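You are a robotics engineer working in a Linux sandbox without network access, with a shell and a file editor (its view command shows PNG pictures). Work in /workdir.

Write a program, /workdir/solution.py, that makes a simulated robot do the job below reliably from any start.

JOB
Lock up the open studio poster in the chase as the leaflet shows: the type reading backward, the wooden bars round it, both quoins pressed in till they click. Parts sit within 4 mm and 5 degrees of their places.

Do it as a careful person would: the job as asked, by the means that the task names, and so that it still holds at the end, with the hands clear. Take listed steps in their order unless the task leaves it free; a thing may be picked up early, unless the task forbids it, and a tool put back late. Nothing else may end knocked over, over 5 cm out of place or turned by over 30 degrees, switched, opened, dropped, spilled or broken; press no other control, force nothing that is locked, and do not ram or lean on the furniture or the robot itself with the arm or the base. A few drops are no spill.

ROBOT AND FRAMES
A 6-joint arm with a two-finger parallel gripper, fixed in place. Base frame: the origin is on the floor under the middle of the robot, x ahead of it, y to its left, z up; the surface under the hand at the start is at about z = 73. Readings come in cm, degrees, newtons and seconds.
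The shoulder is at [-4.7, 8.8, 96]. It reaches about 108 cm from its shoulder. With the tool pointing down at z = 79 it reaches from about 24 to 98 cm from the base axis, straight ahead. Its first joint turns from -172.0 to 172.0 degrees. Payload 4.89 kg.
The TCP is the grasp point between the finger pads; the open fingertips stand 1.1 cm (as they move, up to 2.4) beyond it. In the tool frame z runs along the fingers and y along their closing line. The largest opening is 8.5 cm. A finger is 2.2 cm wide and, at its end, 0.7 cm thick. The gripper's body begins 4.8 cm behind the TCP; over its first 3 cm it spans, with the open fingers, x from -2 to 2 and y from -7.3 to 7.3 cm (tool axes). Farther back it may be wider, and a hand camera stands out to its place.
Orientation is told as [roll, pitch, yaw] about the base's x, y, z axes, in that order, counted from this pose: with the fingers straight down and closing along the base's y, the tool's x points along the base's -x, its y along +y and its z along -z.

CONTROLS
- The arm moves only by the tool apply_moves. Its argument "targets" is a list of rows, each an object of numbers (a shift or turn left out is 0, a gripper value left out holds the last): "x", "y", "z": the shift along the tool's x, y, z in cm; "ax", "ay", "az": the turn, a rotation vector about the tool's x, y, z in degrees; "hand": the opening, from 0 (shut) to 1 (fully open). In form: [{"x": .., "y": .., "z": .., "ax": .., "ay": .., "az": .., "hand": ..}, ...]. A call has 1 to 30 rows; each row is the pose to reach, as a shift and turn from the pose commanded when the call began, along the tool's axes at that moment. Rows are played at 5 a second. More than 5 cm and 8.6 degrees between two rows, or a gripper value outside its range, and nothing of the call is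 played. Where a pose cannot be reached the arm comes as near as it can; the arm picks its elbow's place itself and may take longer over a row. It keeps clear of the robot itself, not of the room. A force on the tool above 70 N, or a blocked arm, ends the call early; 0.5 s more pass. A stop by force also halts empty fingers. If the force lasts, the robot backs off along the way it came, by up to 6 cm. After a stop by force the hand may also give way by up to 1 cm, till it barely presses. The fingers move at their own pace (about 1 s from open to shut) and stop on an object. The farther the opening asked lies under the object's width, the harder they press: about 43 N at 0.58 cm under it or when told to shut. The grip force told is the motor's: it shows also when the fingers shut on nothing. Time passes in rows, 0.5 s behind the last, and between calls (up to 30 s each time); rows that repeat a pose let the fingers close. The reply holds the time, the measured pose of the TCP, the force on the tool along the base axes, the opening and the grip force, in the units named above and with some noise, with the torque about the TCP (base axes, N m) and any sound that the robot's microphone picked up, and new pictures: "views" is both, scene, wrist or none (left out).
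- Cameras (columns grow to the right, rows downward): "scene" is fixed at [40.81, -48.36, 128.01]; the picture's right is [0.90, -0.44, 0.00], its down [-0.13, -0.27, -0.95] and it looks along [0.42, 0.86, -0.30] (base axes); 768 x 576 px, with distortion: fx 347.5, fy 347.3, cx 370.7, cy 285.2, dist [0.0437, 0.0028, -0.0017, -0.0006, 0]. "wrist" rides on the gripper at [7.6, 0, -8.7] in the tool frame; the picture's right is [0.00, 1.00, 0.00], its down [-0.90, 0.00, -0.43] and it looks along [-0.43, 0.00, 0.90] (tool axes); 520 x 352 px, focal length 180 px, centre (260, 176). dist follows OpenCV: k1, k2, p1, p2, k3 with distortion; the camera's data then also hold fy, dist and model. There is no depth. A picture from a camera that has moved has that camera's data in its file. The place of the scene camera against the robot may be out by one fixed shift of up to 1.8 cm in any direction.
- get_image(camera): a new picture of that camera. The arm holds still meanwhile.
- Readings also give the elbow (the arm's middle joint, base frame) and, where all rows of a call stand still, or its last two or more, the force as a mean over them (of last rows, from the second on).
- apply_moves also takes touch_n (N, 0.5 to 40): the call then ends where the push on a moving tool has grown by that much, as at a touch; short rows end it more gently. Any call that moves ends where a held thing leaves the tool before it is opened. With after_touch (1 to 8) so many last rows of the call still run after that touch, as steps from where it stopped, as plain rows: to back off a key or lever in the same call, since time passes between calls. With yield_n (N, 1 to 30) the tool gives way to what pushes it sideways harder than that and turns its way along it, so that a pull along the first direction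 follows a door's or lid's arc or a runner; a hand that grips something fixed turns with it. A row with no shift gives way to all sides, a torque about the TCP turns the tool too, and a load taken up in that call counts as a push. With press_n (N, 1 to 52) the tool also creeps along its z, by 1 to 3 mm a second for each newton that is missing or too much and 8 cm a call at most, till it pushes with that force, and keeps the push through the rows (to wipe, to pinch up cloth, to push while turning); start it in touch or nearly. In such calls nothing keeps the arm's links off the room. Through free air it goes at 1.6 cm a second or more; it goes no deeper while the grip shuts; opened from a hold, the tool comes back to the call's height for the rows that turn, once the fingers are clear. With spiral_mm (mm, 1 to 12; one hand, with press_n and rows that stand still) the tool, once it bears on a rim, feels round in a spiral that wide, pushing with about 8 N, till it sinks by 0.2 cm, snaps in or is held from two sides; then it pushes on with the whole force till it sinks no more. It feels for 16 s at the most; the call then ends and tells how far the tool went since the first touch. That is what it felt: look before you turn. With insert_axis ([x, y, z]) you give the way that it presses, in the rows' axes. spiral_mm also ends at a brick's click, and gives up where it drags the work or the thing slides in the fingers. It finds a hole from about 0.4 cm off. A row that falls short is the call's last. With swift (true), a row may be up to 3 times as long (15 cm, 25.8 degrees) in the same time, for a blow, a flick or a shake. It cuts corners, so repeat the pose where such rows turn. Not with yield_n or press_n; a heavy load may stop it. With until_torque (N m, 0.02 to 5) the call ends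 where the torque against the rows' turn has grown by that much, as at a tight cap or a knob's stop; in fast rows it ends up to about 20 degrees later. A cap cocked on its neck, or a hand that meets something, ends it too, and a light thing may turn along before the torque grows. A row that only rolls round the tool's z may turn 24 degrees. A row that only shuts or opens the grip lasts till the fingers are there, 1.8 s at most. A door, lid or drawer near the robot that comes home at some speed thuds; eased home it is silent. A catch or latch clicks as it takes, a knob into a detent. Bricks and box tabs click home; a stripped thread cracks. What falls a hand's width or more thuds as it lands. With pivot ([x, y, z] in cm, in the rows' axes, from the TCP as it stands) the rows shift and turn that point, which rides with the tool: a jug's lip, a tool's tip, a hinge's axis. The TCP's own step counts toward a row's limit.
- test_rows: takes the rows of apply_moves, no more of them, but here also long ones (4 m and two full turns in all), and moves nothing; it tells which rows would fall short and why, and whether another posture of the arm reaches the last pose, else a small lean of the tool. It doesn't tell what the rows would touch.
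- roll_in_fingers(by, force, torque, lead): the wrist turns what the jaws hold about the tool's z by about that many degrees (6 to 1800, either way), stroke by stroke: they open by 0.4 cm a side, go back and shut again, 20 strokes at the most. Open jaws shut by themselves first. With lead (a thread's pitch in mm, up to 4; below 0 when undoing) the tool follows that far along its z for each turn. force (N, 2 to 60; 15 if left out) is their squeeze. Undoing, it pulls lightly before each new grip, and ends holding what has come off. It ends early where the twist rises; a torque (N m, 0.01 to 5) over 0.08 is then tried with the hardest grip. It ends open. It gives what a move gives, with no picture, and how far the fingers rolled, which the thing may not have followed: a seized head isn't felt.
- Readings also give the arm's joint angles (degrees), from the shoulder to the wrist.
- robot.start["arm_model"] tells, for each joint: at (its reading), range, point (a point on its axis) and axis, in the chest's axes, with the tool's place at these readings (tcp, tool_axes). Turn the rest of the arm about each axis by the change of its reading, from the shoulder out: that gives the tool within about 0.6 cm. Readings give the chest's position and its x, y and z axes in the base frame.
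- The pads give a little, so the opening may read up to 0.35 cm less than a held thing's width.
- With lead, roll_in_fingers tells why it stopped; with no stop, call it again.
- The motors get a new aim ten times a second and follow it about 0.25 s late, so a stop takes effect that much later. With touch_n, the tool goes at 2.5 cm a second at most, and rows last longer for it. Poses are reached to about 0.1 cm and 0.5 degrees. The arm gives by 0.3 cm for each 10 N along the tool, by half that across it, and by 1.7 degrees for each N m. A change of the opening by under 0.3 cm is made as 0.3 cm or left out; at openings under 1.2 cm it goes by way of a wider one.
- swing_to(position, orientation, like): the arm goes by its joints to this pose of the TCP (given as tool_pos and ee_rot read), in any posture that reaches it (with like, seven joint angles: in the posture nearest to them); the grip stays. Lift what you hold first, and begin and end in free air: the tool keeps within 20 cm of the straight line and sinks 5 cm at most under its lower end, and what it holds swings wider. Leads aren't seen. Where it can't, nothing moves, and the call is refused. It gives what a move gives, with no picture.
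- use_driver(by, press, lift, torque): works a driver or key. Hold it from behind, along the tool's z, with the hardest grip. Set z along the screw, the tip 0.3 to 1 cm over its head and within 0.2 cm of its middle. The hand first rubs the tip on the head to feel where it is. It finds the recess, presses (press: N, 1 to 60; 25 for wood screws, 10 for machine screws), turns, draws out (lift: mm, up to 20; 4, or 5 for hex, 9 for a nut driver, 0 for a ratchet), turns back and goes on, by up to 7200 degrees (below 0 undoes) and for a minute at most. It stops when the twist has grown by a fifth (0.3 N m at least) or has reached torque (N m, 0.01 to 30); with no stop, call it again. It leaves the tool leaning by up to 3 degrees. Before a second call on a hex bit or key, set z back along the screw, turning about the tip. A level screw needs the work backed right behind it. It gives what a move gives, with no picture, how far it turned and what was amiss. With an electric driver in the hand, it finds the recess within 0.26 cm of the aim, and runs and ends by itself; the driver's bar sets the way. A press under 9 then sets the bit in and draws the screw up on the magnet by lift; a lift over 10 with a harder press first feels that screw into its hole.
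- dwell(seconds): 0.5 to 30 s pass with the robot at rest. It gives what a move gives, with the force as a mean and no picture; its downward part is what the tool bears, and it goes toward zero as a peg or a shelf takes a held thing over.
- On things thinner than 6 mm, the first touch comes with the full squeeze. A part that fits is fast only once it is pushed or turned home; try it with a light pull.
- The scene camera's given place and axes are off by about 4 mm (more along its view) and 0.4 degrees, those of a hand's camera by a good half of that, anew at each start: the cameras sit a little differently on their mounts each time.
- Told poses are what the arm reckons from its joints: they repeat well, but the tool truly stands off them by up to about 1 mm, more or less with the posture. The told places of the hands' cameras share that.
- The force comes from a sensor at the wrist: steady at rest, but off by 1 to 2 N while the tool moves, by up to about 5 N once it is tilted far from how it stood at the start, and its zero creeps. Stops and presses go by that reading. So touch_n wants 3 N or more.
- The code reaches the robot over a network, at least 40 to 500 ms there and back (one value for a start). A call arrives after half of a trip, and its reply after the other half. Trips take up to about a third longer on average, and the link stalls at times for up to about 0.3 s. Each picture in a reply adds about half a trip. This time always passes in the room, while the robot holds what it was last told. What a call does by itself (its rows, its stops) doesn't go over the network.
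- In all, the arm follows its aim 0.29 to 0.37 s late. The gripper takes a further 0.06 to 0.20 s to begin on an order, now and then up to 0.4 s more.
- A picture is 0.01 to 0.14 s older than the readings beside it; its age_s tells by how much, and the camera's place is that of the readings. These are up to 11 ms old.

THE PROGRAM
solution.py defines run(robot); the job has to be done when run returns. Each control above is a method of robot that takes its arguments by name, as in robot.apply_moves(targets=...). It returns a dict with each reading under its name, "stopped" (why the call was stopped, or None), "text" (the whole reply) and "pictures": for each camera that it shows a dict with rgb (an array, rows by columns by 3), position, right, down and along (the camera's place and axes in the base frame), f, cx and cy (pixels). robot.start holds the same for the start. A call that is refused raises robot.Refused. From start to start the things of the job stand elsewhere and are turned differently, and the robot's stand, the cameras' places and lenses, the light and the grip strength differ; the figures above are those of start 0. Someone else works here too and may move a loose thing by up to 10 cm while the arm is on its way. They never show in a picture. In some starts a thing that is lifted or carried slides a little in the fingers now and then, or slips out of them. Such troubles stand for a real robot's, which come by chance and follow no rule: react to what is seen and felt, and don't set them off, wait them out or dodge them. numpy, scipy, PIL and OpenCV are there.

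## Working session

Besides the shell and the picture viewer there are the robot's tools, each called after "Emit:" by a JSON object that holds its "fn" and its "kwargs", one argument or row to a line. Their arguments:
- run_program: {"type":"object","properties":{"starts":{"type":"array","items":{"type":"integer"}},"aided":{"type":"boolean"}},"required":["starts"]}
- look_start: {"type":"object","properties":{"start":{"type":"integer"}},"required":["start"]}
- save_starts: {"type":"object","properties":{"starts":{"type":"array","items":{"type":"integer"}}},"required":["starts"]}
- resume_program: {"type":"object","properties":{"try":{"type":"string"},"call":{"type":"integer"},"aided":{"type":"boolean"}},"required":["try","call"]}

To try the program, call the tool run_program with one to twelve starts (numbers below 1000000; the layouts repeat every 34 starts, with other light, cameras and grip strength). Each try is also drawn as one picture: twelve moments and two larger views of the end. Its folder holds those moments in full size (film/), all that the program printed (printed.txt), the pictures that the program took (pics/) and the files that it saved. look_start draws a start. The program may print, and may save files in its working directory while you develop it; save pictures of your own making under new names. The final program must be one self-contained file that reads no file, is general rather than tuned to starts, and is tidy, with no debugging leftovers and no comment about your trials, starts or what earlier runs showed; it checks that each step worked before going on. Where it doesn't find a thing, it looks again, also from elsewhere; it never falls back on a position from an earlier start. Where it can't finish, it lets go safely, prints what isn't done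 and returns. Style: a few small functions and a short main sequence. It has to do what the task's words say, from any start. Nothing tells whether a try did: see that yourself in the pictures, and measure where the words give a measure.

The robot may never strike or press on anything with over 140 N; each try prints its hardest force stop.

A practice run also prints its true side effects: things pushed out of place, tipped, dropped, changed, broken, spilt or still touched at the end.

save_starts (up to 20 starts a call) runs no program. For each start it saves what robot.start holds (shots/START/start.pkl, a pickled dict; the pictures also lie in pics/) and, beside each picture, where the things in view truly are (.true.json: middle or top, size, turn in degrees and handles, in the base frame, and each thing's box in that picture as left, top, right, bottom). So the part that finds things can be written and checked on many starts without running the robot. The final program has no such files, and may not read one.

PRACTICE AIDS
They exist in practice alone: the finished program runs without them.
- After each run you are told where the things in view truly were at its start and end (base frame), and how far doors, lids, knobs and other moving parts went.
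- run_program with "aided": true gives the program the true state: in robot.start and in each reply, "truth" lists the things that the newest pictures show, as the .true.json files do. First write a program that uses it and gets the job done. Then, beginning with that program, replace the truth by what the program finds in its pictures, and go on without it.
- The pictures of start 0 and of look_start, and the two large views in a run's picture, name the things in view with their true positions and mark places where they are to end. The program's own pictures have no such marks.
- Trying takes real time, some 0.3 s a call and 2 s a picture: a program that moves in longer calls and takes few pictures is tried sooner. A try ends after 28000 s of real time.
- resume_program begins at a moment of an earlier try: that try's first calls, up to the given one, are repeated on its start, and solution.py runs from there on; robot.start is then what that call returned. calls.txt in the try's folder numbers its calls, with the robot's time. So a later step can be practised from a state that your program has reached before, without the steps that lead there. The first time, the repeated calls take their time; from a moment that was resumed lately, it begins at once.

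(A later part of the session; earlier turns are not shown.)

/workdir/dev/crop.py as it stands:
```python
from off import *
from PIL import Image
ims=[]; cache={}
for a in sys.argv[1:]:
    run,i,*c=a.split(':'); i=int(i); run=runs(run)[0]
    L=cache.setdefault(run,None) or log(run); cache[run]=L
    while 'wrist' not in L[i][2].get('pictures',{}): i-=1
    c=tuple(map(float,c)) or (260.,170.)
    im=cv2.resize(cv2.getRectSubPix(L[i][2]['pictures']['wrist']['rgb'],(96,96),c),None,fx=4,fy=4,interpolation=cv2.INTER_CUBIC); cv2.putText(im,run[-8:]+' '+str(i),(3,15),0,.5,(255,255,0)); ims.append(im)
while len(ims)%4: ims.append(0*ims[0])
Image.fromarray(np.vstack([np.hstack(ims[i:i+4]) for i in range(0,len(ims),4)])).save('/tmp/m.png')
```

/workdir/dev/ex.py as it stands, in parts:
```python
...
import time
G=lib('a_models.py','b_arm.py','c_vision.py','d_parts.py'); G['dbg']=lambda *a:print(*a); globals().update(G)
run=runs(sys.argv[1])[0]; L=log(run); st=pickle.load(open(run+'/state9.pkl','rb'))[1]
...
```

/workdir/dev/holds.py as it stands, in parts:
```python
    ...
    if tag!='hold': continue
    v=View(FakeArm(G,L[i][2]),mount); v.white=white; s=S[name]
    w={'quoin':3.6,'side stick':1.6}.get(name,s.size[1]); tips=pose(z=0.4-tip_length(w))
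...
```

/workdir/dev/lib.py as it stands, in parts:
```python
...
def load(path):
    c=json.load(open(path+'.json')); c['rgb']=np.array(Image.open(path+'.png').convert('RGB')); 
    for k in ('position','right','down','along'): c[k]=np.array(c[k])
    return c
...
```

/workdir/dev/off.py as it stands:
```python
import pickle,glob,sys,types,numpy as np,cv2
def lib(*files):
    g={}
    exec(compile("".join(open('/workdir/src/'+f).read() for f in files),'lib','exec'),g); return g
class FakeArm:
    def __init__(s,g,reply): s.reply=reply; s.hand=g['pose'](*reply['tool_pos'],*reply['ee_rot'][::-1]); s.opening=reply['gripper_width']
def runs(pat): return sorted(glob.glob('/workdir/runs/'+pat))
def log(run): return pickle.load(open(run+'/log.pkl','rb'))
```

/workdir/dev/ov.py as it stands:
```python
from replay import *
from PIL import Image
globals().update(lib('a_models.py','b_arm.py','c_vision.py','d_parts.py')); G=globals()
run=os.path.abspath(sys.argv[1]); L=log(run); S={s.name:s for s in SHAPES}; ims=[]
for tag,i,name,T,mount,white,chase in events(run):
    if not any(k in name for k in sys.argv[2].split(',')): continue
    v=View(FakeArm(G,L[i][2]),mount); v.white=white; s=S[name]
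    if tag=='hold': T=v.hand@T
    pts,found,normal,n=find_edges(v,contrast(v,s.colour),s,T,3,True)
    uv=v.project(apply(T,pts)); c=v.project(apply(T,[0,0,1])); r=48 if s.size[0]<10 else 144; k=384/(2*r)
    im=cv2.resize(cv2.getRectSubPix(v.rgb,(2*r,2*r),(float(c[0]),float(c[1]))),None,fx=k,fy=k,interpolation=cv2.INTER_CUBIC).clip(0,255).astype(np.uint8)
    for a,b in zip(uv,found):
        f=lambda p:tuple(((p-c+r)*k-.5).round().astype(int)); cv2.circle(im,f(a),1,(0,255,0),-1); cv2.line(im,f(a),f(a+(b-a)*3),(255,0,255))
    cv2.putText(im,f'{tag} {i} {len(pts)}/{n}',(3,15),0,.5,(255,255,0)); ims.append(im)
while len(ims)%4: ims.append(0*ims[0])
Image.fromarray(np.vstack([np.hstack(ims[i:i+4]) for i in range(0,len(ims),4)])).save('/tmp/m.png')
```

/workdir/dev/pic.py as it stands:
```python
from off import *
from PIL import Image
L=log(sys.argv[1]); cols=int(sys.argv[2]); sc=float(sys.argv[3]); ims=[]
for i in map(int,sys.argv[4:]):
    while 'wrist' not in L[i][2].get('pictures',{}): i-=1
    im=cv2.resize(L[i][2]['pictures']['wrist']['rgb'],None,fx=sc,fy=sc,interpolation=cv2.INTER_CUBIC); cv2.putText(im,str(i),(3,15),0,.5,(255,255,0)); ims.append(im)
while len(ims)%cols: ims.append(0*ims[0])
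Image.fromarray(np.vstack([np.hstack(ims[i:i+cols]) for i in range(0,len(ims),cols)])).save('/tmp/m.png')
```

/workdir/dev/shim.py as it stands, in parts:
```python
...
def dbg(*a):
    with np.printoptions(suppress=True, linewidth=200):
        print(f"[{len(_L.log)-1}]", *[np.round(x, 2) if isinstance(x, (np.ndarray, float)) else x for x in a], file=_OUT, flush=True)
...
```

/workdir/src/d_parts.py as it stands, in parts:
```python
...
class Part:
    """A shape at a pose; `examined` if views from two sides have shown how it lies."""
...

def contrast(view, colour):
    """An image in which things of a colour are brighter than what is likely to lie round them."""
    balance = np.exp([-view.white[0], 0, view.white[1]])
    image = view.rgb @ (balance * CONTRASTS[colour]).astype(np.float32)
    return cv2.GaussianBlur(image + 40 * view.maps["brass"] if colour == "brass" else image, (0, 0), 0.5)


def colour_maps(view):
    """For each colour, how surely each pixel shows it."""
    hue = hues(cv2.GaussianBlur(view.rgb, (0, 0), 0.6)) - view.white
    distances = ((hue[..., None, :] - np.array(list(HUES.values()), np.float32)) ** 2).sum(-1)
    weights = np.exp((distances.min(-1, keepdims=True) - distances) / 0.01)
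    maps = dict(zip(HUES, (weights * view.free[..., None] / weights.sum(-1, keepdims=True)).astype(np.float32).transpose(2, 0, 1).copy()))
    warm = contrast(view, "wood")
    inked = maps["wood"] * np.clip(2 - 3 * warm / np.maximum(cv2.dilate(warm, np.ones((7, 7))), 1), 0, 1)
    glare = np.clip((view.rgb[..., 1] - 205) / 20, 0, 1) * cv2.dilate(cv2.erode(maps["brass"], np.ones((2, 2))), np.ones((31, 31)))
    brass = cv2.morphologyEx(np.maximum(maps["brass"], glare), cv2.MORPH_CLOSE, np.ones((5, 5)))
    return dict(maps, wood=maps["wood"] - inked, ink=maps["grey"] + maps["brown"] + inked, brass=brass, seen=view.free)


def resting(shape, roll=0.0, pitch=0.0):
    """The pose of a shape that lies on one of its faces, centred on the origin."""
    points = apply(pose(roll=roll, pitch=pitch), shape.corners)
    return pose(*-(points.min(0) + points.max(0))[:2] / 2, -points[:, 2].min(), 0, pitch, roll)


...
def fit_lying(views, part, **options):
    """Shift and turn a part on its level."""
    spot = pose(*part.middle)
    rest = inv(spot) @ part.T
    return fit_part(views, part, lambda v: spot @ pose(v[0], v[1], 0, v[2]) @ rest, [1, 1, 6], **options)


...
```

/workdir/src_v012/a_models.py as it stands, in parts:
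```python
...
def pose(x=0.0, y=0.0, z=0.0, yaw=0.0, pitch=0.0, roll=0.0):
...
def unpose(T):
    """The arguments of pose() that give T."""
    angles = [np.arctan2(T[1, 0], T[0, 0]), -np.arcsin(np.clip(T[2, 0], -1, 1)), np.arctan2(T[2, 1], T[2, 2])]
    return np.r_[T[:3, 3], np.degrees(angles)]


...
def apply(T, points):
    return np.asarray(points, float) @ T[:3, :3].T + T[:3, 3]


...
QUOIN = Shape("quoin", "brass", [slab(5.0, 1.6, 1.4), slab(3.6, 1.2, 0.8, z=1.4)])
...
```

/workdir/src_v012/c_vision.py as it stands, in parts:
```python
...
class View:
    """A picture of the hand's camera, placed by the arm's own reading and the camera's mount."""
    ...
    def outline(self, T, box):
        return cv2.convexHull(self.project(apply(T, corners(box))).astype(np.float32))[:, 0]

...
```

Emit:
{"fn": "run_program", "kwargs": {
  "starts": [3,4,5,11],
  "aided": true
}}

```text
start 3: the program ran to its end; ended at 900 s after 411 calls; force stops 0; side effects: none; picture: runs/013_start3/film.png
truly, at the start (base frame, cm): long furniture bar middle [59.8, 17.7, 73.8], turned 114.0 degrees; star type block middle [45.8, 71.7, 74.2], turned 42.0 degrees; letter o type block middle [25.3, 51.3, 74.2], turned 134.0 degrees; letter p type block middle [22.6, 85.0, 74.2], turned -32.0 degrees; letter e type block middle [41.2, 36.9, 74.2], turned 127.0 degrees; letter n type block middle [31.6, 58.2, 74.2], turned -129.0 degrees; star type block middle [40.4, 69.7, 74.2], turned -139.0 degrees; thin reglet middle [68.5, 39.8, 73.8], turned 26.0 degrees; letter s type block middle [59.5, 62.5, 74.2], turned 45.0 degrees; letter t type block middle [15.7, 74.7, 74.2], turned -121.0 degrees; letter u type block middle [22.2, 66.0, 74.2], turned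 -23.0 degrees; letter d type block middle [14.2, 62.4, 74.2], turned -1.0 degrees; letter i type block middle [34.3, 76.1, 74.2], turned -137.0 degrees; letter o type block middle [39.5, 85.7, 74.2], turned -5.0 degrees; long furniture bar middle [77.5, 34.8, 73.8], turned 41.0 degrees; side stick middle [78.4, 24.4, 73.8], turned 59.0 degrees
truly, at the end (base frame, cm): long furniture bar middle [55.1, 54.5, 74.4], turned 135.0 degrees; star type block middle [46.3, 58.3, 74.8], turned -45.0 degrees; letter o type block middle [56.4, 48.3, 74.8], turned -45.0 degrees; letter p type block middle [53.7, 50.9, 74.8], turned -45.0 degrees; letter e type block middle [51.6, 53.0, 74.8], turned -45.0 degrees; letter n type block middle [49.0, 55.6, 74.8], turned 135.0 degrees; star type block middle [58.9, 45.7, 74.8], turned 135.0 degrees; thin reglet middle [50.4, 49.9, 74.4], turned -45.0 degrees; letter s type block middle [54.4, 41.5, 74.8], turned -45.0 degrees; letter t type block middle [51.9, 44.0, 74.8], turned -45.0 degrees; letter u type block middle [49.3, 46.6, 74.8], turned -45.0 degrees; letter d type block middle [46.5, 49.3, 74.8], turned -45.0 degrees; letter i type block middle [44.5, 51.4, 74.8], turned 135.0 degrees; letter o type block middle [42.4, 53.5, 74.8], turned 135.0 degrees; long furniture bar middle [45.7, 45.2, 74.4], turned -45.0 degrees; side stick middle [41.8, 57.2, 74.4], turned 45.0 degrees
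Stopped: the quoin could not be put in. Not done: set quoins, check forme
cpu 35

start 4: the program ran to its end; ended at 1321 s after 504 calls; force stops 0; side effects: none; picture: runs/013_start4/film.png
truly, at the start (base frame, cm): long furniture bar middle [70.6, 56.9, 73.8], turned 127.0 degrees; star type block middle [53.5, 74.5, 74.2], turned 21.0 degrees; letter o type block middle [30.3, 69.2, 74.2], turned -29.0 degrees; letter p type block middle [25.3, 76.5, 74.2], turned -10.0 degrees; letter e type block middle [48.7, 82.8, 74.2], turned 114.0 degrees; letter n type block middle [36.5, 86.4, 74.2], turned 112.0 degrees; star type block middle [40.8, 77.2, 74.2], turned 50.0 degrees; thin reglet middle [81.1, 41.3, 73.8], turned -150.0 degrees; letter s type block middle [36.6, 64.4, 74.2], turned -121.0 degrees; letter t type block middle [33.3, 53.6, 74.2], turned 130.0 degrees; letter u type block middle [26.1, 59.4, 74.2], turned 144.0 degrees; letter d type block middle [33.2, 95.1, 74.2], turned 134.0 degrees; letter i type block middle [50.6, 35.3, 74.2], turned 92.0 degrees; letter o type block middle [61.1, 69.5, 74.2], turned 38.0 degrees; long furniture bar middle [84.1, 32.8, 73.8], turned 46.0 degrees; side stick middle [85.3, 13.1, 73.8], turned 59.0 degrees
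truly, at the end (base frame, cm): long furniture bar middle [52.8, 45.2, 74.4], turned 135.0 degrees; star type block middle [53.4, 58.3, 74.8], turned -45.0 degrees; letter o type block middle [49.4, 53.5, 74.8], turned -45.0 degrees; letter p type block middle [60.8, 50.9, 74.8], turned -45.0 degrees; letter e type block middle [58.7, 53.0, 74.8], turned -45.0 degrees; letter n type block middle [56.1, 55.6, 74.8], turned -45.0 degrees; star type block middle [66.0, 45.7, 74.8], turned -45.0 degrees; thin reglet middle [57.5, 49.9, 74.4], turned 135.0 degrees; letter s type block middle [61.5, 41.5, 74.8], turned 135.0 degrees; letter t type block middle [59.0, 44.0, 74.8], turned -45.0 degrees; letter u type block middle [56.4, 46.6, 74.8], turned -45.0 degrees; letter d type block middle [53.6, 49.3, 74.8], turned -45.0 degrees; letter i type block middle [51.6, 51.4, 74.8], turned -45.0 degrees; letter o type block middle [63.4, 48.3, 74.8], turned -45.0 degrees; long furniture bar middle [62.2, 54.5, 74.4], turned -45.0 degrees; side stick middle [48.9, 57.2, 74.4], turned 45.0 degrees
Stopped: the quoin could not be put in. Not done: set quoins, check forme
cpu 35

start 5: the program ran to its end; ended at 1048 s after 419 calls; force stops 0; side effects: none; picture: runs/013_start5/film.png
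truly, at the start (base frame, cm): long furniture bar middle [66.8, 33.2, 73.8], turned 56.0 degrees; star type block middle [18.1, 60.7, 74.2], turned 74.0 degrees; letter o type block middle [33.4, 52.3, 74.2], turned 123.0 degrees; letter p type block middle [35.0, 82.1, 74.2], turned 150.0 degrees; letter e type block middle [35.8, 61.4, 74.2], turned 127.0 degrees; letter n type block middle [17.8, 86.4, 74.2], turned -159.0 degrees; star type block middle [13.4, 66.2, 74.2], turned -56.0 degrees; thin reglet middle [64.1, 52.4, 73.8], turned -47.0 degrees; letter s type block middle [29.8, 68.5, 74.2], turned 129.0 degrees; letter t type block middle [41.4, 74.8, 74.2], turned -153.0 degrees; letter u type block middle [40.1, 38.2, 74.2], turned -55.0 degrees; letter d type block middle [26.3, 56.5, 74.2], turned 61.0 degrees; letter i type block middle [48.5, 67.7, 74.2], turned 118.0 degrees; letter o type block middle [7.9, 73.8, 74.2], turned 81.0 degrees; long furniture bar middle [81.8, 31.1, 73.8], turned -129.0 degrees; side stick middle [75.9, 49.0, 73.8], turned -48.0 degrees
truly, at the end (base frame, cm): long furniture bar middle [49.3, 41.6, 74.4], turned -45.0 degrees; star type block middle [49.9, 54.8, 74.8], turned -45.0 degrees; letter o type block middle [59.9, 44.8, 74.8], turned -45.0 degrees; letter p type block middle [57.3, 47.4, 74.8], turned -45.0 degrees; letter e type block middle [55.2, 49.5, 74.8], turned -45.0 degrees; letter n type block middle [52.5, 52.1, 74.8], turned 135.0 degrees; star type block middle [62.4, 42.2, 74.8], turned 135.0 degrees; thin reglet middle [53.9, 46.3, 74.4], turned -45.0 degrees; letter s type block middle [57.9, 38.0, 74.8], turned -45.0 degrees; letter t type block middle [55.4, 40.4, 74.8], turned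 -45.0 degrees; letter u type block middle [52.8, 43.1, 74.8], turned -45.0 degrees; letter d type block middle [50.1, 45.8, 74.8], turned -45.0 degrees; letter i type block middle [48.0, 47.9, 74.8], turned -45.0 degrees; letter o type block middle [45.9, 50.0, 74.8], turned -45.0 degrees; long furniture bar middle [58.6, 51.0, 74.4], turned 135.0 degrees; side stick middle [45.4, 53.6, 74.4], turned 45.0 degrees
Stopped: the side stick could not be put in. Not done: set sticks, set quoins, check forme
cpu 44

start 11: the program ran to its end; ended at 1357 s after 623 calls; force stops 0; side effects: none; picture: runs/013_start11/film.png
truly, at the start (base frame, cm): long furniture bar middle [72.3, 32.0, 73.8], turned 56.0 degrees; star type block middle [24.8, 56.8, 74.2], turned -78.0 degrees; letter o type block middle [42.2, 58.8, 74.2], turned 74.0 degrees; letter p type block middle [49.7, 65.4, 74.2], turned -74.0 degrees; letter e type block middle [45.7, 36.2, 74.2], turned 50.0 degrees; letter n type block middle [59.4, 76.2, 74.2], turned 152.0 degrees; star type block middle [33.4, 53.2, 74.2], turned 156.0 degrees; thin reglet middle [86.0, 4.4, 73.8], turned 120.0 degrees; letter s type block middle [60.3, 88.5, 74.2], turned -83.0 degrees; letter t type block middle [33.8, 90.3, 74.2], turned 150.0 degrees; letter u type block middle [29.6, 73.2, 74.2], turned -21.0 degrees; letter d type block middle [40.0, 69.0, 74.2], turned 82.0 degrees; letter i type block middle [19.5, 70.7, 74.2], turned -9.0 degrees; letter o type block middle [23.9, 65.8, 74.2], turned 49.0 degrees; long furniture bar middle [86.7, 24.6, 73.8], turned 44.0 degrees; side stick middle [77.8, 24.0, 73.8], turned -130.0 degrees
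truly, at the end (base frame, cm): long furniture bar middle [56.3, 41.6, 74.4], turned -45.0 degrees; star type block middle [69.5, 42.2, 74.8], turned 135.0 degrees; letter o type block middle [67.0, 44.8, 74.8], turned -45.0 degrees; letter p type block middle [64.4, 47.4, 74.8], turned -45.0 degrees; letter e type block middle [62.2, 49.5, 74.8], turned -45.0 degrees; letter n type block middle [59.6, 52.1, 74.8], turned -45.0 degrees; star type block middle [56.9, 54.8, 74.8], turned 135.0 degrees; thin reglet middle [61.0, 46.3, 74.4], turned 135.0 degrees; letter s type block middle [65.0, 38.0, 74.8], turned -45.0 degrees; letter t type block middle [62.5, 40.4, 74.8], turned -45.0 degrees; letter u type block middle [59.9, 43.1, 74.8], turned -45.0 degrees; letter d type block middle [57.1, 45.8, 74.8], turned -45.0 degrees; letter i type block middle [55.1, 47.9, 74.8], turned -45.0 degrees; letter o type block middle [53.0, 50.0, 74.8], turned -45.0 degrees; long furniture bar middle [65.7, 51.0, 74.4], turned -45.0 degrees; side stick middle [52.5, 53.7, 74.4], turned -135.0 degrees
Stopped: the quoin could not be put in. Not done: set quoins, check forme
cpu 54
```

```bash
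cd /workdir; python dev/rep.py runs/013_* | cut -c1-150 | awk '/^==/{n=0} n++<22'
```

```text
== runs/013_start11 624 calls Stopped: the quoin could not be put in. Not done: set quoins, check forme | cpu 54
[146] hold 0.56 [-0.12 0.03 0.07] 0.74 [ 0.01 -0.24 0.19] 5.0 <letter O>
[156] TROUBLE the fingers missed the letter I 
[175] TROUBLE the letter D did not come up stopped in row 3: the held thing left the tool; the commande 
[180] examine letter D [[-30.6, 2.3, -0.6, 121.6, -0.0, 0.0], [-41.4, -2.4, -0.7, -155.6, 1.2, 3.1]] ['T(-0.02 -0.02 -0.6 tilt 0 z 73.0)', 'T(0.14 -0.
[191] not confirmed letter D [('letter U', -48.9, -5.0, 179.9, 0.0)] 
[207] TROUBLE the letter U did not come up stopped in row 3: the held thing left the tool; the commande 
[212] examine letter U [[-49.5, -5.3, -0.6, 173.1, -0.0, 0.0]] ['T(-0.01 0.06 -0.1 tilt 0 z 73.0)'] 
[223] laid 0.79 [-0.02 0.18 -0.38] letter U 
[269] laid 0.8 [0.05 0.02 1.81] letter S 
[341] not confirmed quoin [] 
[343] examine quoin [[46.5, -2.3, 1.4, 66.8, 0.2, 175.4]] [''] 
[344] not confirmed quoin [('quoin', 45.6, -2.0, 67.2, 90.0)] 
[346] examine quoin [[46.5, -2.3, 1.4, 66.8, 0.2, 175.4]] [''] 
[359] examine quoin [[39.9, -9.0, 1.3, -150.1, 1.1, -177.8]] [''] 
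[372] examine quoin [[45.0, -15.0, -0.4, -179.3, -1.4, -3.0]] [''] 
[377] TROUBLE the fingers missed the quoin 
[382] examine quoin [[45.0, -16.1, 0.0, 179.6, -1.1, 88.5]] [''] 
[395] examine quoin [[41.0, -7.8, 2.0, 176.7, -25.6, -158.6]] [''] 
[400] TROUBLE the fingers missed the quoin 
[419] examine quoin [[32.8, -4.9, -0.8, -120.3, 0.8, -5.3]] [''] 
[420] not confirmed quoin [] 
== runs/013_start3 412 calls Stopped: the quoin could not be put in. Not done: set quoins, check forme | cpu 35
[22] survey 18 [D E I I O O P S T U fur fur quo r r reg sid sid] 
[27] TROUBLE the fingers missed the furniture bar 
[60] survey 17 [D E I N O O P S T U fur quo quo r reg sid sid] 
[66] hold 0.64 [-0.12 0.01 0.51] 0.63 [-0.03 -0.21 0.22] 5.0 <letter N>
[167] laid 0.74 [ 0.01 0.03 -1.69] letter O 
[189] laid 0.71 [0.08 0.08 1.94] letter D 
[235] not confirmed furniture bar [('furniture bar', 29.7, 9.4, 86.4, 0.0), ('side stick', 37.6, 2.6, 103.8, 0.0)] 
[294] examine quoin [[9.7, -14.8, -0.2, 116.5, -4.2, -22.2]] [''] 
[299] TROUBLE the fingers missed the quoin 
[304] examine quoin [[9.1, -14.1, 1.3, 111.6, -1.5, 175.2]] [''] 
[305] not confirmed quoin [('quoin', 9.1, -14.4, 111.4, 175.2)] 
[306] not confirmed quoin [('quoin', 9.1, -14.2, 112.4, 175.2)] 
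[307] not confirmed quoin [('quoin', 9.1, -14.4, 110.5, 175.2)] 
[308] not confirmed quoin [('quoin', 9.0, -14.1, 112.4, 175.2)] 
[309] not confirmed quoin [('quoin', 9.1, -14.4, 110.9, 175.2)] 
[310] not confirmed quoin [('quoin', 9.1, -14.2, 112.5, 175.2)] 
[311] not confirmed quoin [('quoin', 9.1, -14.4, 111.1, 175.2)] 
[312] not confirmed quoin [('quoin', 9.1, -14.1, 111.5, 175.2)] 
[313] not confirmed quoin [('quoin', 9.1, -14.4, 110.3, 175.2)] 
[314] not confirmed quoin [('quoin', 9.1, -14.1, 112.2, 175.2)] 
[315] not confirmed quoin [] 
== runs/013_start4 505 calls Stopped: the quoin could not be put in. Not done: set quoins, check forme | cpu 35
[110] laid 0.69 [-0.02 0.12 -2.18] letter O 
[162] laid 0.74 [ 0.07 0.01 -1.8 ] letter O 
[178] TROUBLE the letter D did not come up stopped in row 3: the held thing left the tool; the commande 
[181] examine letter D [] [] 
[236] laid 0.78 [0.05 0.02 1.56] letter S 
[318] examine quoin [[14.4, -19.1, 0.0, -169.6, -1.5, 87.2]] [''] 
[319] not confirmed quoin [('quoin', 22.8, -16.4, -162.8, 90.0), ('quoin', 14.2, -17.9, -168.1, 0.0)] 
[321] examine quoin [[14.4, -19.0, 0.1, -169.5, -0.8, 90.4]] [''] 
[334] examine quoin [[30.9, -10.8, 1.3, -150.1, -0.7, -178.1]] [''] 
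[347] examine quoin [[40.0, -10.0, 1.3, -149.4, -2.1, 176.5]] [''] 
[360] examine quoin [[48.0, -12.9, 1.3, 179.2, 1.4, -179.1]] [''] 
[373] examine quoin [[32.0, -10.1, 1.3, -149.6, -2.6, 176.7]] [''] 
[383] TROUBLE the quoin could not be brought into a fitting grip 
[388] examine quoin [[29.1, -1.8, 1.3, -149.2, -0.7, -177.1]] [''] 
[401] examine quoin [[32.6, -10.0, 0.7, -150.0, -3.6, 111.9]] [''] 
[414] examine quoin [[23.2, -7.3, 1.3, -155.3, -0.8, -177.2]] [''] 
[427] examine quoin [[31.6, -11.0, 0.2, -148.9, -2.7, 94.1]] [''] 
[445] TROUBLE the fingers missed the quoin 
[450] examine quoin [[37.7, -16.2, 0.8, 178.7, -2.2, 112.9]] [''] 
[451] not confirmed quoin [('quoin', 37.7, -16.2, 179.2, 90.0)] 
[453] examine quoin [[37.7, -16.1, 0.1, -179.9, 1.9, 90.3]] [''] 
== runs/013_start5 420 calls Stopped: the side stick could not be put in. Not done: set sticks, set quoins, check forme | cpu 44
[60] TROUBLE the fingers missed the letter E 
[102] hold 0.86 [-0.15 0.02 0.14] 0.91 [ 0.03 -0.23 0.04] 5.0 <star fit>
[120] not confirmed reglet [('side stick', 13.6, 18.4, 177.3, 0.0), ('reglet', 2.9, 12.4, 178.2, 0.0)] 
[179] survey 8 [S T U fur quo quo sid sid] 
[280] top [ 0.01 -0. 0.76] [0.1, 0.4, 1.8] 
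[280] TROUBLE not seated side stick 
[283] examine side stick [[11.3, 0.2, 0.5, 90.0, -4.3, -0.3]] [''] 
[291] survey 3 [quo quo sid] 
[299] survey 3 [quo quo sid] 
[307] survey 3 [quo quo sid] 
[307] TROUBLE no side stick was found within reach 
[318] survey 3 [quo quo sid] 
[326] survey 3 [quo quo sid] 
[334] survey 3 [quo quo sid] 
[334] TROUBLE no side stick was found within reach 
[345] survey 3 [quo quo sid] 
[353] survey 3 [quo quo sid] 
[361] survey 3 [quo quo sid] 
[361] TROUBLE no side stick was found within reach 
[372] survey 3 [quo quo sid] 
[380] survey 3 [quo quo sid] 
```

```bash
cd /workdir; grep -A3 -B3 "^\[280\] top" runs/013_start5/dbg.txt | cut -c1-150; python dev/crop.py 013_start3:293:260:120 013_start3:294:260:120 013_start4:333:260:120 013_start4:334:260:120 013_start11:342:260:120 013_start11:343:260:120 013_start11:371:260:120 013_start11:372:260:120; cp /tmp/m.png /tmp/m1.png;  python dev/pic.py runs/013_start5 3 1 274 282 283
```

```text
[269] grab side stick fit [ 46.6   -3.13   2.84 -33.27  -0.     0.  ] 
[274] hold 0.77 [ 0.05  0.   -0.1 ] 0.69 [-0.01 -0.15 -0.15] 1.59
[276] lay 1.35 False [-0.09  0.01  1.38 -0.26 -0.1  -0.1 ] [-0.3, -0.1, 0.7]
[280] top [ 0.01 -0.    0.76] [0.1, 0.4, 1.8]
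[280] TROUBLE not seated side stick
[283] fits [(0.62, [61.5, 37.8, 74.1, 45.0, -4.3, -0.3]), (0.62, [61.5, 37.8, 74.1, 45.0, -4.3, -0.4]), (0.62, [61.5, 37.8, 74.1, 45.0, -4.3, -0.3])]
[283] examine side stick [[11.3, 0.2, 0.5, 90.0, -4.3, -0.3]] ['']
```

View /tmp/m1.png

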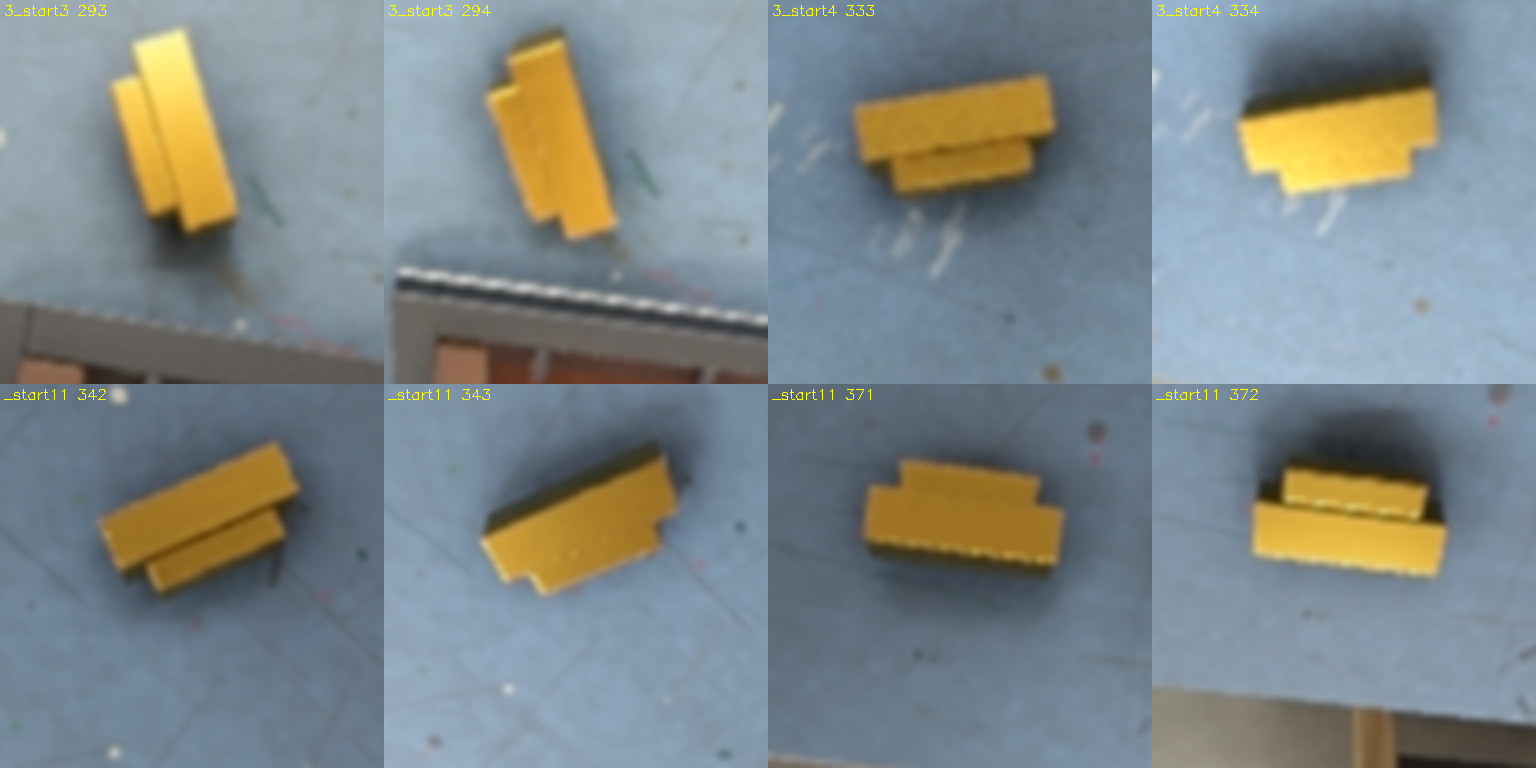

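View /tmp/m.png

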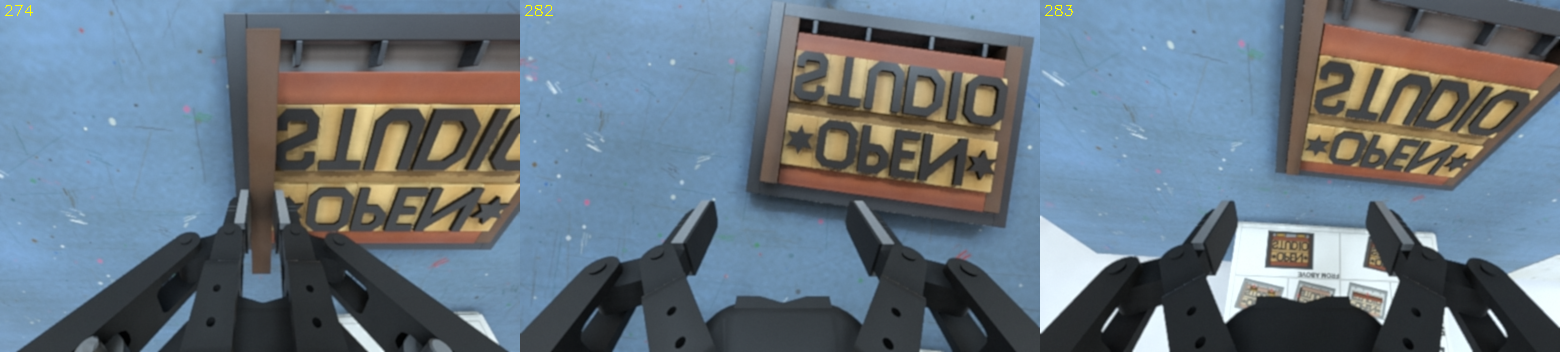

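```bash
cd /workdir/dev; cat > ex2.py <<'E'
from off import *
import re
G=lib('a_models.py','b_arm.py','c_vision.py','d_parts.py'); G['dbg']=lambda *a:0; globals().update(G)
def overlap(view,part,own):
    mask=np.zeros_like(own)
    for box in part.shape.solids: cv2.fillConvexPoly(mask,(view.outline(part.T,box)*16).round().astype(np.int32),1,shift=4)
    near=cv2.dilate(mask,np.ones((13,13)))
    return (own*mask).sum()/(np.maximum(own*near,mask*view.free).sum()+1e-6)
for run in runs('013*'):
  L=log(run); f=glob.glob(run+'/state8.pkl'); st=pickle.load(open(f[0],'rb'))[1]
  for l in [l for l in open(run+'/dbg.txt') if 'examine quoin [[' in l][:7]:
    i=int(l[1:l.index(']')]); idx=[j for j in range(i,i-8,-1) if 'wrist' in L[j][2].get('pictures',{})][:2]; vs=[]
    for j in idx:
        v=View(FakeArm(G,L[j][2]),st['mount']); v.white=st['white']; v.maps=colour_maps(v); vs.append(v)
    n=eval(l[l.index('[['):l.index(']]')+2])[0]; T=st['chase']@pose(*n); mid=apply(T,[0,0,1]); yaw=unpose(T)[3]
    out=[]
    for roll in (0,90,-90,180):
        best=[]
        for dy in (-0.5,0,0.5):
            p=Part(QUOIN,pose(*mid[:2],st['table'],yaw)@pose(y=dy)@resting(QUOIN,roll)); sh=fit_lying(vs,p)
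            best.append((np.mean([overlap(v,p,v.maps['brass']) for v in vs]),sh,np.mean([overlap(v,p,np.maximum(v.maps['brass'],v.free-v.maps['table'])) for v in vs])))
        out.append('%d: %.2f %.2f %.2f'%(roll,*max(best)))
    p=Part(QUOIN,T)
    print(run[-7:],i,' | '.join(out),'|| %.2f'%np.mean([overlap(v,p,v.maps['brass']) for v in vs]),n[5])
E
python ex2.py
```

```text
start11 340 0: 0.73 0.48 0.69 | 90: 0.64 0.38 0.76 | -90: 0.67 0.41 0.87 | 180: 0.71 0.54 0.70 || 0.71 180.0
start11 343 0: 0.76 0.44 0.77 | 90: 0.67 0.45 0.90 | -90: 0.64 0.31 0.80 | 180: 0.72 0.46 0.74 || 0.75 175.4
start11 346 0: 0.75 0.48 0.79 | 90: 0.67 0.46 0.89 | -90: 0.64 0.27 0.81 | 180: 0.73 0.50 0.74 || 0.75 175.4
start11 359 0: 0.77 0.45 0.77 | 90: 0.66 0.28 0.79 | -90: 0.69 0.49 0.90 | 180: 0.72 0.40 0.77 || 0.76 -177.8
start11 372 0: 0.78 0.57 0.74 | 90: 0.70 0.50 0.89 | -90: 0.67 0.38 0.79 | 180: 0.70 0.43 0.75 || 0.77 -3.0
start11 382 0: 0.74 0.37 0.76 | 90: 0.67 0.45 0.90 | -90: 0.64 0.35 0.79 | 180: 0.70 0.42 0.73 || 0.68 88.5
start11 395 0: 0.69 0.43 0.68 | 90: 0.70 0.46 0.84 | -90: 0.65 0.35 0.75 | 180: 0.70 0.33 0.66 || 0.70 -158.6
_start3 294 0: 0.72 0.35 0.65 | 90: 0.69 0.48 0.85 | -90: 0.63 0.35 0.76 | 180: 0.72 0.43 0.69 || 0.70 -22.2
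_start3 304 0: 0.74 0.48 0.77 | 90: 0.66 0.43 0.88 | -90: 0.63 0.34 0.79 | 180: 0.72 0.55 0.74 || 0.73 175.2
_start3 317 0: 0.69 0.43 0.75 | 90: 0.65 0.41 0.87 | -90: 0.62 0.31 0.79 | 180: 0.67 0.37 0.73 || 0.72 170.1
_start3 330 0: 0.79 0.47 0.72 | 90: 0.69 0.41 0.78 | -90: 0.73 0.51 0.87 | 180: 0.75 0.38 0.74 || 0.81 -179.4
_start3 340 0: 0.70 0.49 0.66 | 90: 0.63 0.32 0.72 | -90: 0.68 0.43 0.82 | 180: 0.70 0.40 0.66 || 0.73 -162.5
_start3 349 0: 0.71 0.41 0.66 | 90: 0.67 0.47 0.84 | -90: 0.63 0.34 0.72 | 180: 0.69 0.46 0.66 || 0.67 90.0
_start3 352 0: 0.73 0.55 0.74 | 90: 0.65 0.43 0.74 | -90: 0.67 0.52 0.89 | 180: 0.72 0.42 0.75 || 0.74 179.1
_start4 318 0: 0.71 0.45 0.76 | 90: 0.65 0.50 0.89 | -90: 0.62 0.31 0.79 | 180: 0.68 0.39 0.73 || 0.66 87.2
_start4 321 0: 0.73 0.45 0.75 | 90: 0.66 0.50 0.89 | -90: 0.63 0.40 0.79 | 180: 0.70 0.49 0.73 || 0.66 90.4
_start4 334 0: 0.78 0.45 0.76 | 90: 0.68 0.36 0.79 | -90: 0.71 0.50 0.89 | 180: 0.73 0.44 0.76 || 0.78 -178.1
_start4 347 0: 0.75 0.44 0.75 | 90: 0.68 0.49 0.89 | -90: 0.65 0.35 0.79 | 180: 0.71 0.38 0.76 || 0.76 176.5
_start4 360 0: 0.76 0.47 0.73 | 90: 0.66 0.33 0.78 | -90: 0.68 0.42 0.88 | 180: 0.69 0.39 0.74 || 0.75 -179.1
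_start4 373 0: 0.76 0.44 0.74 | 90: 0.71 0.52 0.87 | -90: 0.66 0.36 0.79 | 180: 0.72 0.41 0.75 || 0.78 176.7
_start4 388 0: 0.76 0.53 0.77 | 90: 0.65 0.32 0.79 | -90: 0.68 0.52 0.90 | 180: 0.71 0.42 0.75 || 0.75 -177.1
```

```bash
cd /workdir/dev; cat > ex3.py <<'E'
exec(open('ex2.py').read().split("for run in")[0])
def base(v):
    return v.rgb@(np.exp([-v.white[0],0,v.white[1]])*np.array([0,1,-1])).astype(np.float32)
def col(v): return np.maximum(v.maps['brass'],v.free-v.maps['table']-v.maps['grey'])
def glare(v): return v.maps['brass']*np.clip((v.rgb[...,1]-205)/20,0,1)
B=lambda x:cv2.GaussianBlur(x.astype(np.float32),(0,0),0.5)
opts={'old':lambda v:B(base(v)),'+40':lambda v:B(base(v)+40*v.maps['brass']),'col':lambda v:B(100*col(v)),'mix':lambda v:B(base(v)+60*col(v)),
 'norm':lambda v:B(100*(base(v)+90*glare(v))/(v.rgb[...,1]+20)),'norm2':lambda v:B(np.minimum(100*(base(v)+90*glare(v))/(v.rgb[...,1]+10),35))}
res={k:[] for k in opts}
for run in runs('013*'):
  L=log(run); st=pickle.load(open(run+'/state8.pkl','rb'))[1]
  for l in [l for l in open(run+'/dbg.txt') if 'examine quoin [[' in l][:7]:
    i=int(l[1:l.index(']')]); idx=[j for j in range(i,i-8,-1) if 'wrist' in L[j][2].get('pictures',{})][:2]; vs=[]
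    for j in idx:
        v=View(FakeArm(G,L[j][2]),st['mount']); v.white=st['white']; v.maps=colour_maps(v); vs.append(v)
    n=eval(l[l.index('[['):l.index(']]')+2])[0]; T=st['chase']@pose(*n); mid=apply(T,[0,0,1]); yaw=unpose(T)[3]
    for k,f in opts.items():
      G['contrast']=lambda v,c,f=f:f(v); r=[]
      for roll in (0,90,-90,180):
        best=[]
        for dy in (-0.5,0,0.5):
            p=Part(QUOIN,pose(*mid[:2],st['table'],yaw)@pose(y=dy)@resting(QUOIN,roll)); sh=fit_lying(vs,p)
            best.append((np.mean([overlap(v,p,col(v)) for v in vs]),sh,p))
        r.append(max(best,key=lambda b:b[0]))
      r.sort(key=lambda b:-b[0]); p=r[0][2]; d=[]
      for v in vs:
          q=Part(QUOIN,p.T); s1=fit_lying([v],q); d.append(q.middle)
      res[k].append([r[0][0],r[0][0]-r[1][0],r[0][1],r[0][1]-max(b[1] for b in r[1:]),s1,np.linalg.norm(d[0]-d[1]),abs(p.T[2,2])])
np.set_printoptions(precision=2,suppress=True)
for k,r in res.items(): r=np.array(r); print(k,'mean',r.mean(0),'min',r.min(0),'max',r.max(0)[-2:])
E
python ex3.py
```

```text
Traceback (most recent call last):
  File "/workdir/dev/ex3.py", line 15, in <module>
    v=View(FakeArm(G,L[j][2]),st['mount']); v.white=st['white']; v.maps=colour_maps(v); vs.append(v)
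                                                                        ~~~~~~~~~~~^^^
  File "lib", line 490, in colour_maps
  File "/workdir/dev/ex3.py", line 18, in <lambda>
    G['contrast']=lambda v,c,f=f:f(v); r=[]
                                 ~^^^
  File "/workdir/dev/ex3.py", line 8, in <lambda>
    'norm':lambda v:B(100*(base(v)+90*glare(v))/(v.rgb[...,1]+20)),'norm2':lambda v:B(np.minimum(100*(base(v)+90*glare(v))/(v.rgb[...,1]+10),35))}
                                                                                                                 ~~~~~^^^
  File "/workdir/dev/ex3.py", line 5, in glare
    def glare(v): return v.maps['brass']*np.clip((v.rgb[...,1]-205)/20,0,1)
                         ^^^^^^
AttributeError: 'View' object has no attribute 'maps'
```

```bash
cd /workdir/dev; sed -i "s/G\['contrast'\]=lambda v,c,f=f:f(v); r=\[\]/G['contrast']=lambda v,c,f=f:f(v) if c=='brass' else contrast(v,c); r=[]/" ex3.py; python ex3.py
```

```text
old mean [0.88 0.07 0.74 0.16 0.74 0.28 0.  ] min [ 0.86  0.03  0.61 -0.    0.61  0.09  0.  ] max [0.57 0.  ]
+40 mean [0.88 0.06 0.48 0.01 0.51 0.3  0.  ] min [ 0.84  0.01  0.41 -0.12  0.4   0.03  0.  ] max [0.83 0.  ]
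col mean [0.89 0.06 0.63 0.17 0.79 0.24 0.  ] min [0.87 0.01 0.54 0.07 0.62 0.14 0.  ] max [0.39 0.  ]
mix mean [0.89 0.06 0.65 0.14 0.8  0.24 0.  ] min [ 0.87  0.02  0.55 -0.09  0.63  0.14  0.  ] max [0.4 0. ]
norm mean [0.89 0.07 0.71 0.16 0.81 0.2  0.  ] min [0.87 0.04 0.56 0.03 0.6  0.11 0.  ] max [0.36 0.  ]
norm2 mean [0.88 0.09 0.7  0.22 0.87 0.15 0.  ] min [0.86 0.04 0.52 0.11 0.46 0.01 0.  ] max [0.22 0.  ]
```

```bash
cd /workdir/dev; python - <<'E'
s=open('ex3.py').read()
a=s.index("opts={"); b=s.index("res={")
s=s[:a]+"opts={c:(lambda v,c=c:B(np.minimum(100*(base(v)+(c+10)*2.4*glare(v))/(v.rgb[...,1]+8),c))) for c in (35,42,50)}\n"+s[b:]
open('ex3.py','w').write(s)
E
python ex3.py; cd ..; python - <<'E'
p='src/d_parts.py'; s=open(p).read()
s=s.replace('''    return cv2.GaussianBlur(image + 40 * view.maps["brass"] if colour == "brass" else image, (0, 0), 0.5)''','''    if colour == "brass":  # its faces range from nearly black to glaring white
        image = np.minimum(100 * image / (view.rgb[..., 1] + 8) + 50 * view.maps["glare"], 45)
    return cv2.GaussianBlur(image, (0, 0), 0.5)''')
s=s.replace("brass=brass, seen=view.free)","brass=brass, glare=glare, seen=view.free)")
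open(p,'w').write(s)
E
cd dev; python holds.py ../runs/011* ../runs/012* | grep -A6 ^quoin
```

```text
35 mean [0.89 0.09 0.7  0.23 0.86 0.15 0.  ] min [0.86 0.04 0.52 0.11 0.46 0.01 0.  ] max [0.21 0.  ]
42 mean [0.89 0.08 0.72 0.22 0.87 0.16 0.  ] min [0.87 0.05 0.58 0.09 0.64 0.11 0.  ] max [0.25 0.  ]
50 mean [0.89 0.07 0.71 0.21 0.85 0.19 0.  ] min [0.87 0.04 0.59 0.09 0.65 0.11 0.  ] max [0.29 0.  ]Traceback (most recent call last):
  File "/workdir/dev/holds.py", line 14, in <module>
    sh=fit_part(v,p,lambda a: v.hand@tips@pose(fx*a[0],a[3],fz*a[1],a[4],fp*a[2])@inv(tips)@T,[0.5,0.5,4,0.03,0.2],(8,4,2,2))
  File "lib", line 573, in fit_part
TypeError: 'View' object is not iterable
```

```bash
cd /workdir; sed -i 's/fit_part(v,p/fit_part([v],p/; s/v.white=white; s=S/v.white=white; v.maps=colour_maps(v); s=S/' dev/holds.py dev/ov.py; (cd dev;  python holds.py ../runs/011* ../runs/012* | grep -A6 ^quoin); grep "^\[18[0-3]\]\|^\[17[3-9]\]" runs/013_start4/dbg.txt | cut -c1-250;  python dev/pic.py runs/013_start4 3 1 174 180 181 182
```

```text
quoin 9   sh x | sh z | sh z p | sh x z
 med [ 0.72 -0.05  0.61 -0.09  0.87  0.08  3.2   0.87 -0.22  0.31]
 min [ 0.57 -0.17  0.55 -0.35  0.74 -0.09  1.08  0.73 -0.33 -0.  ]
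 max [ 0.94 -0.01  0.97  0.02  0.97  0.17  6.29  0.97 -0.08  0.55]
 sd  [0.11 0.05 0.14 0.1  0.07 0.08 1.48 0.08 0.08 0.15]
     [ 0.72 -0.17  0.61 -0.35  0.9  -0.01  6.29  0.91 -0.32  0.31] ['/012_start5', 274, 'quoin']
[174] grab letter D fetch [-49.29  14.73   2.29  88.77 -30.     0.  ] T(-0.08 -0.01 0.3 tilt 0 z 73.0)
[178] TROUBLE the letter D did not come up stopped in row 3: the held thing left the tool; the commande
[181] fits []
[181] examine letter D [] []
[182] grab letter D fetch [-49.4   14.93   2.29  86.62 -30.     0.  ] T(-0.07 -0.10 0.5 tilt 0 z 73.0)
```

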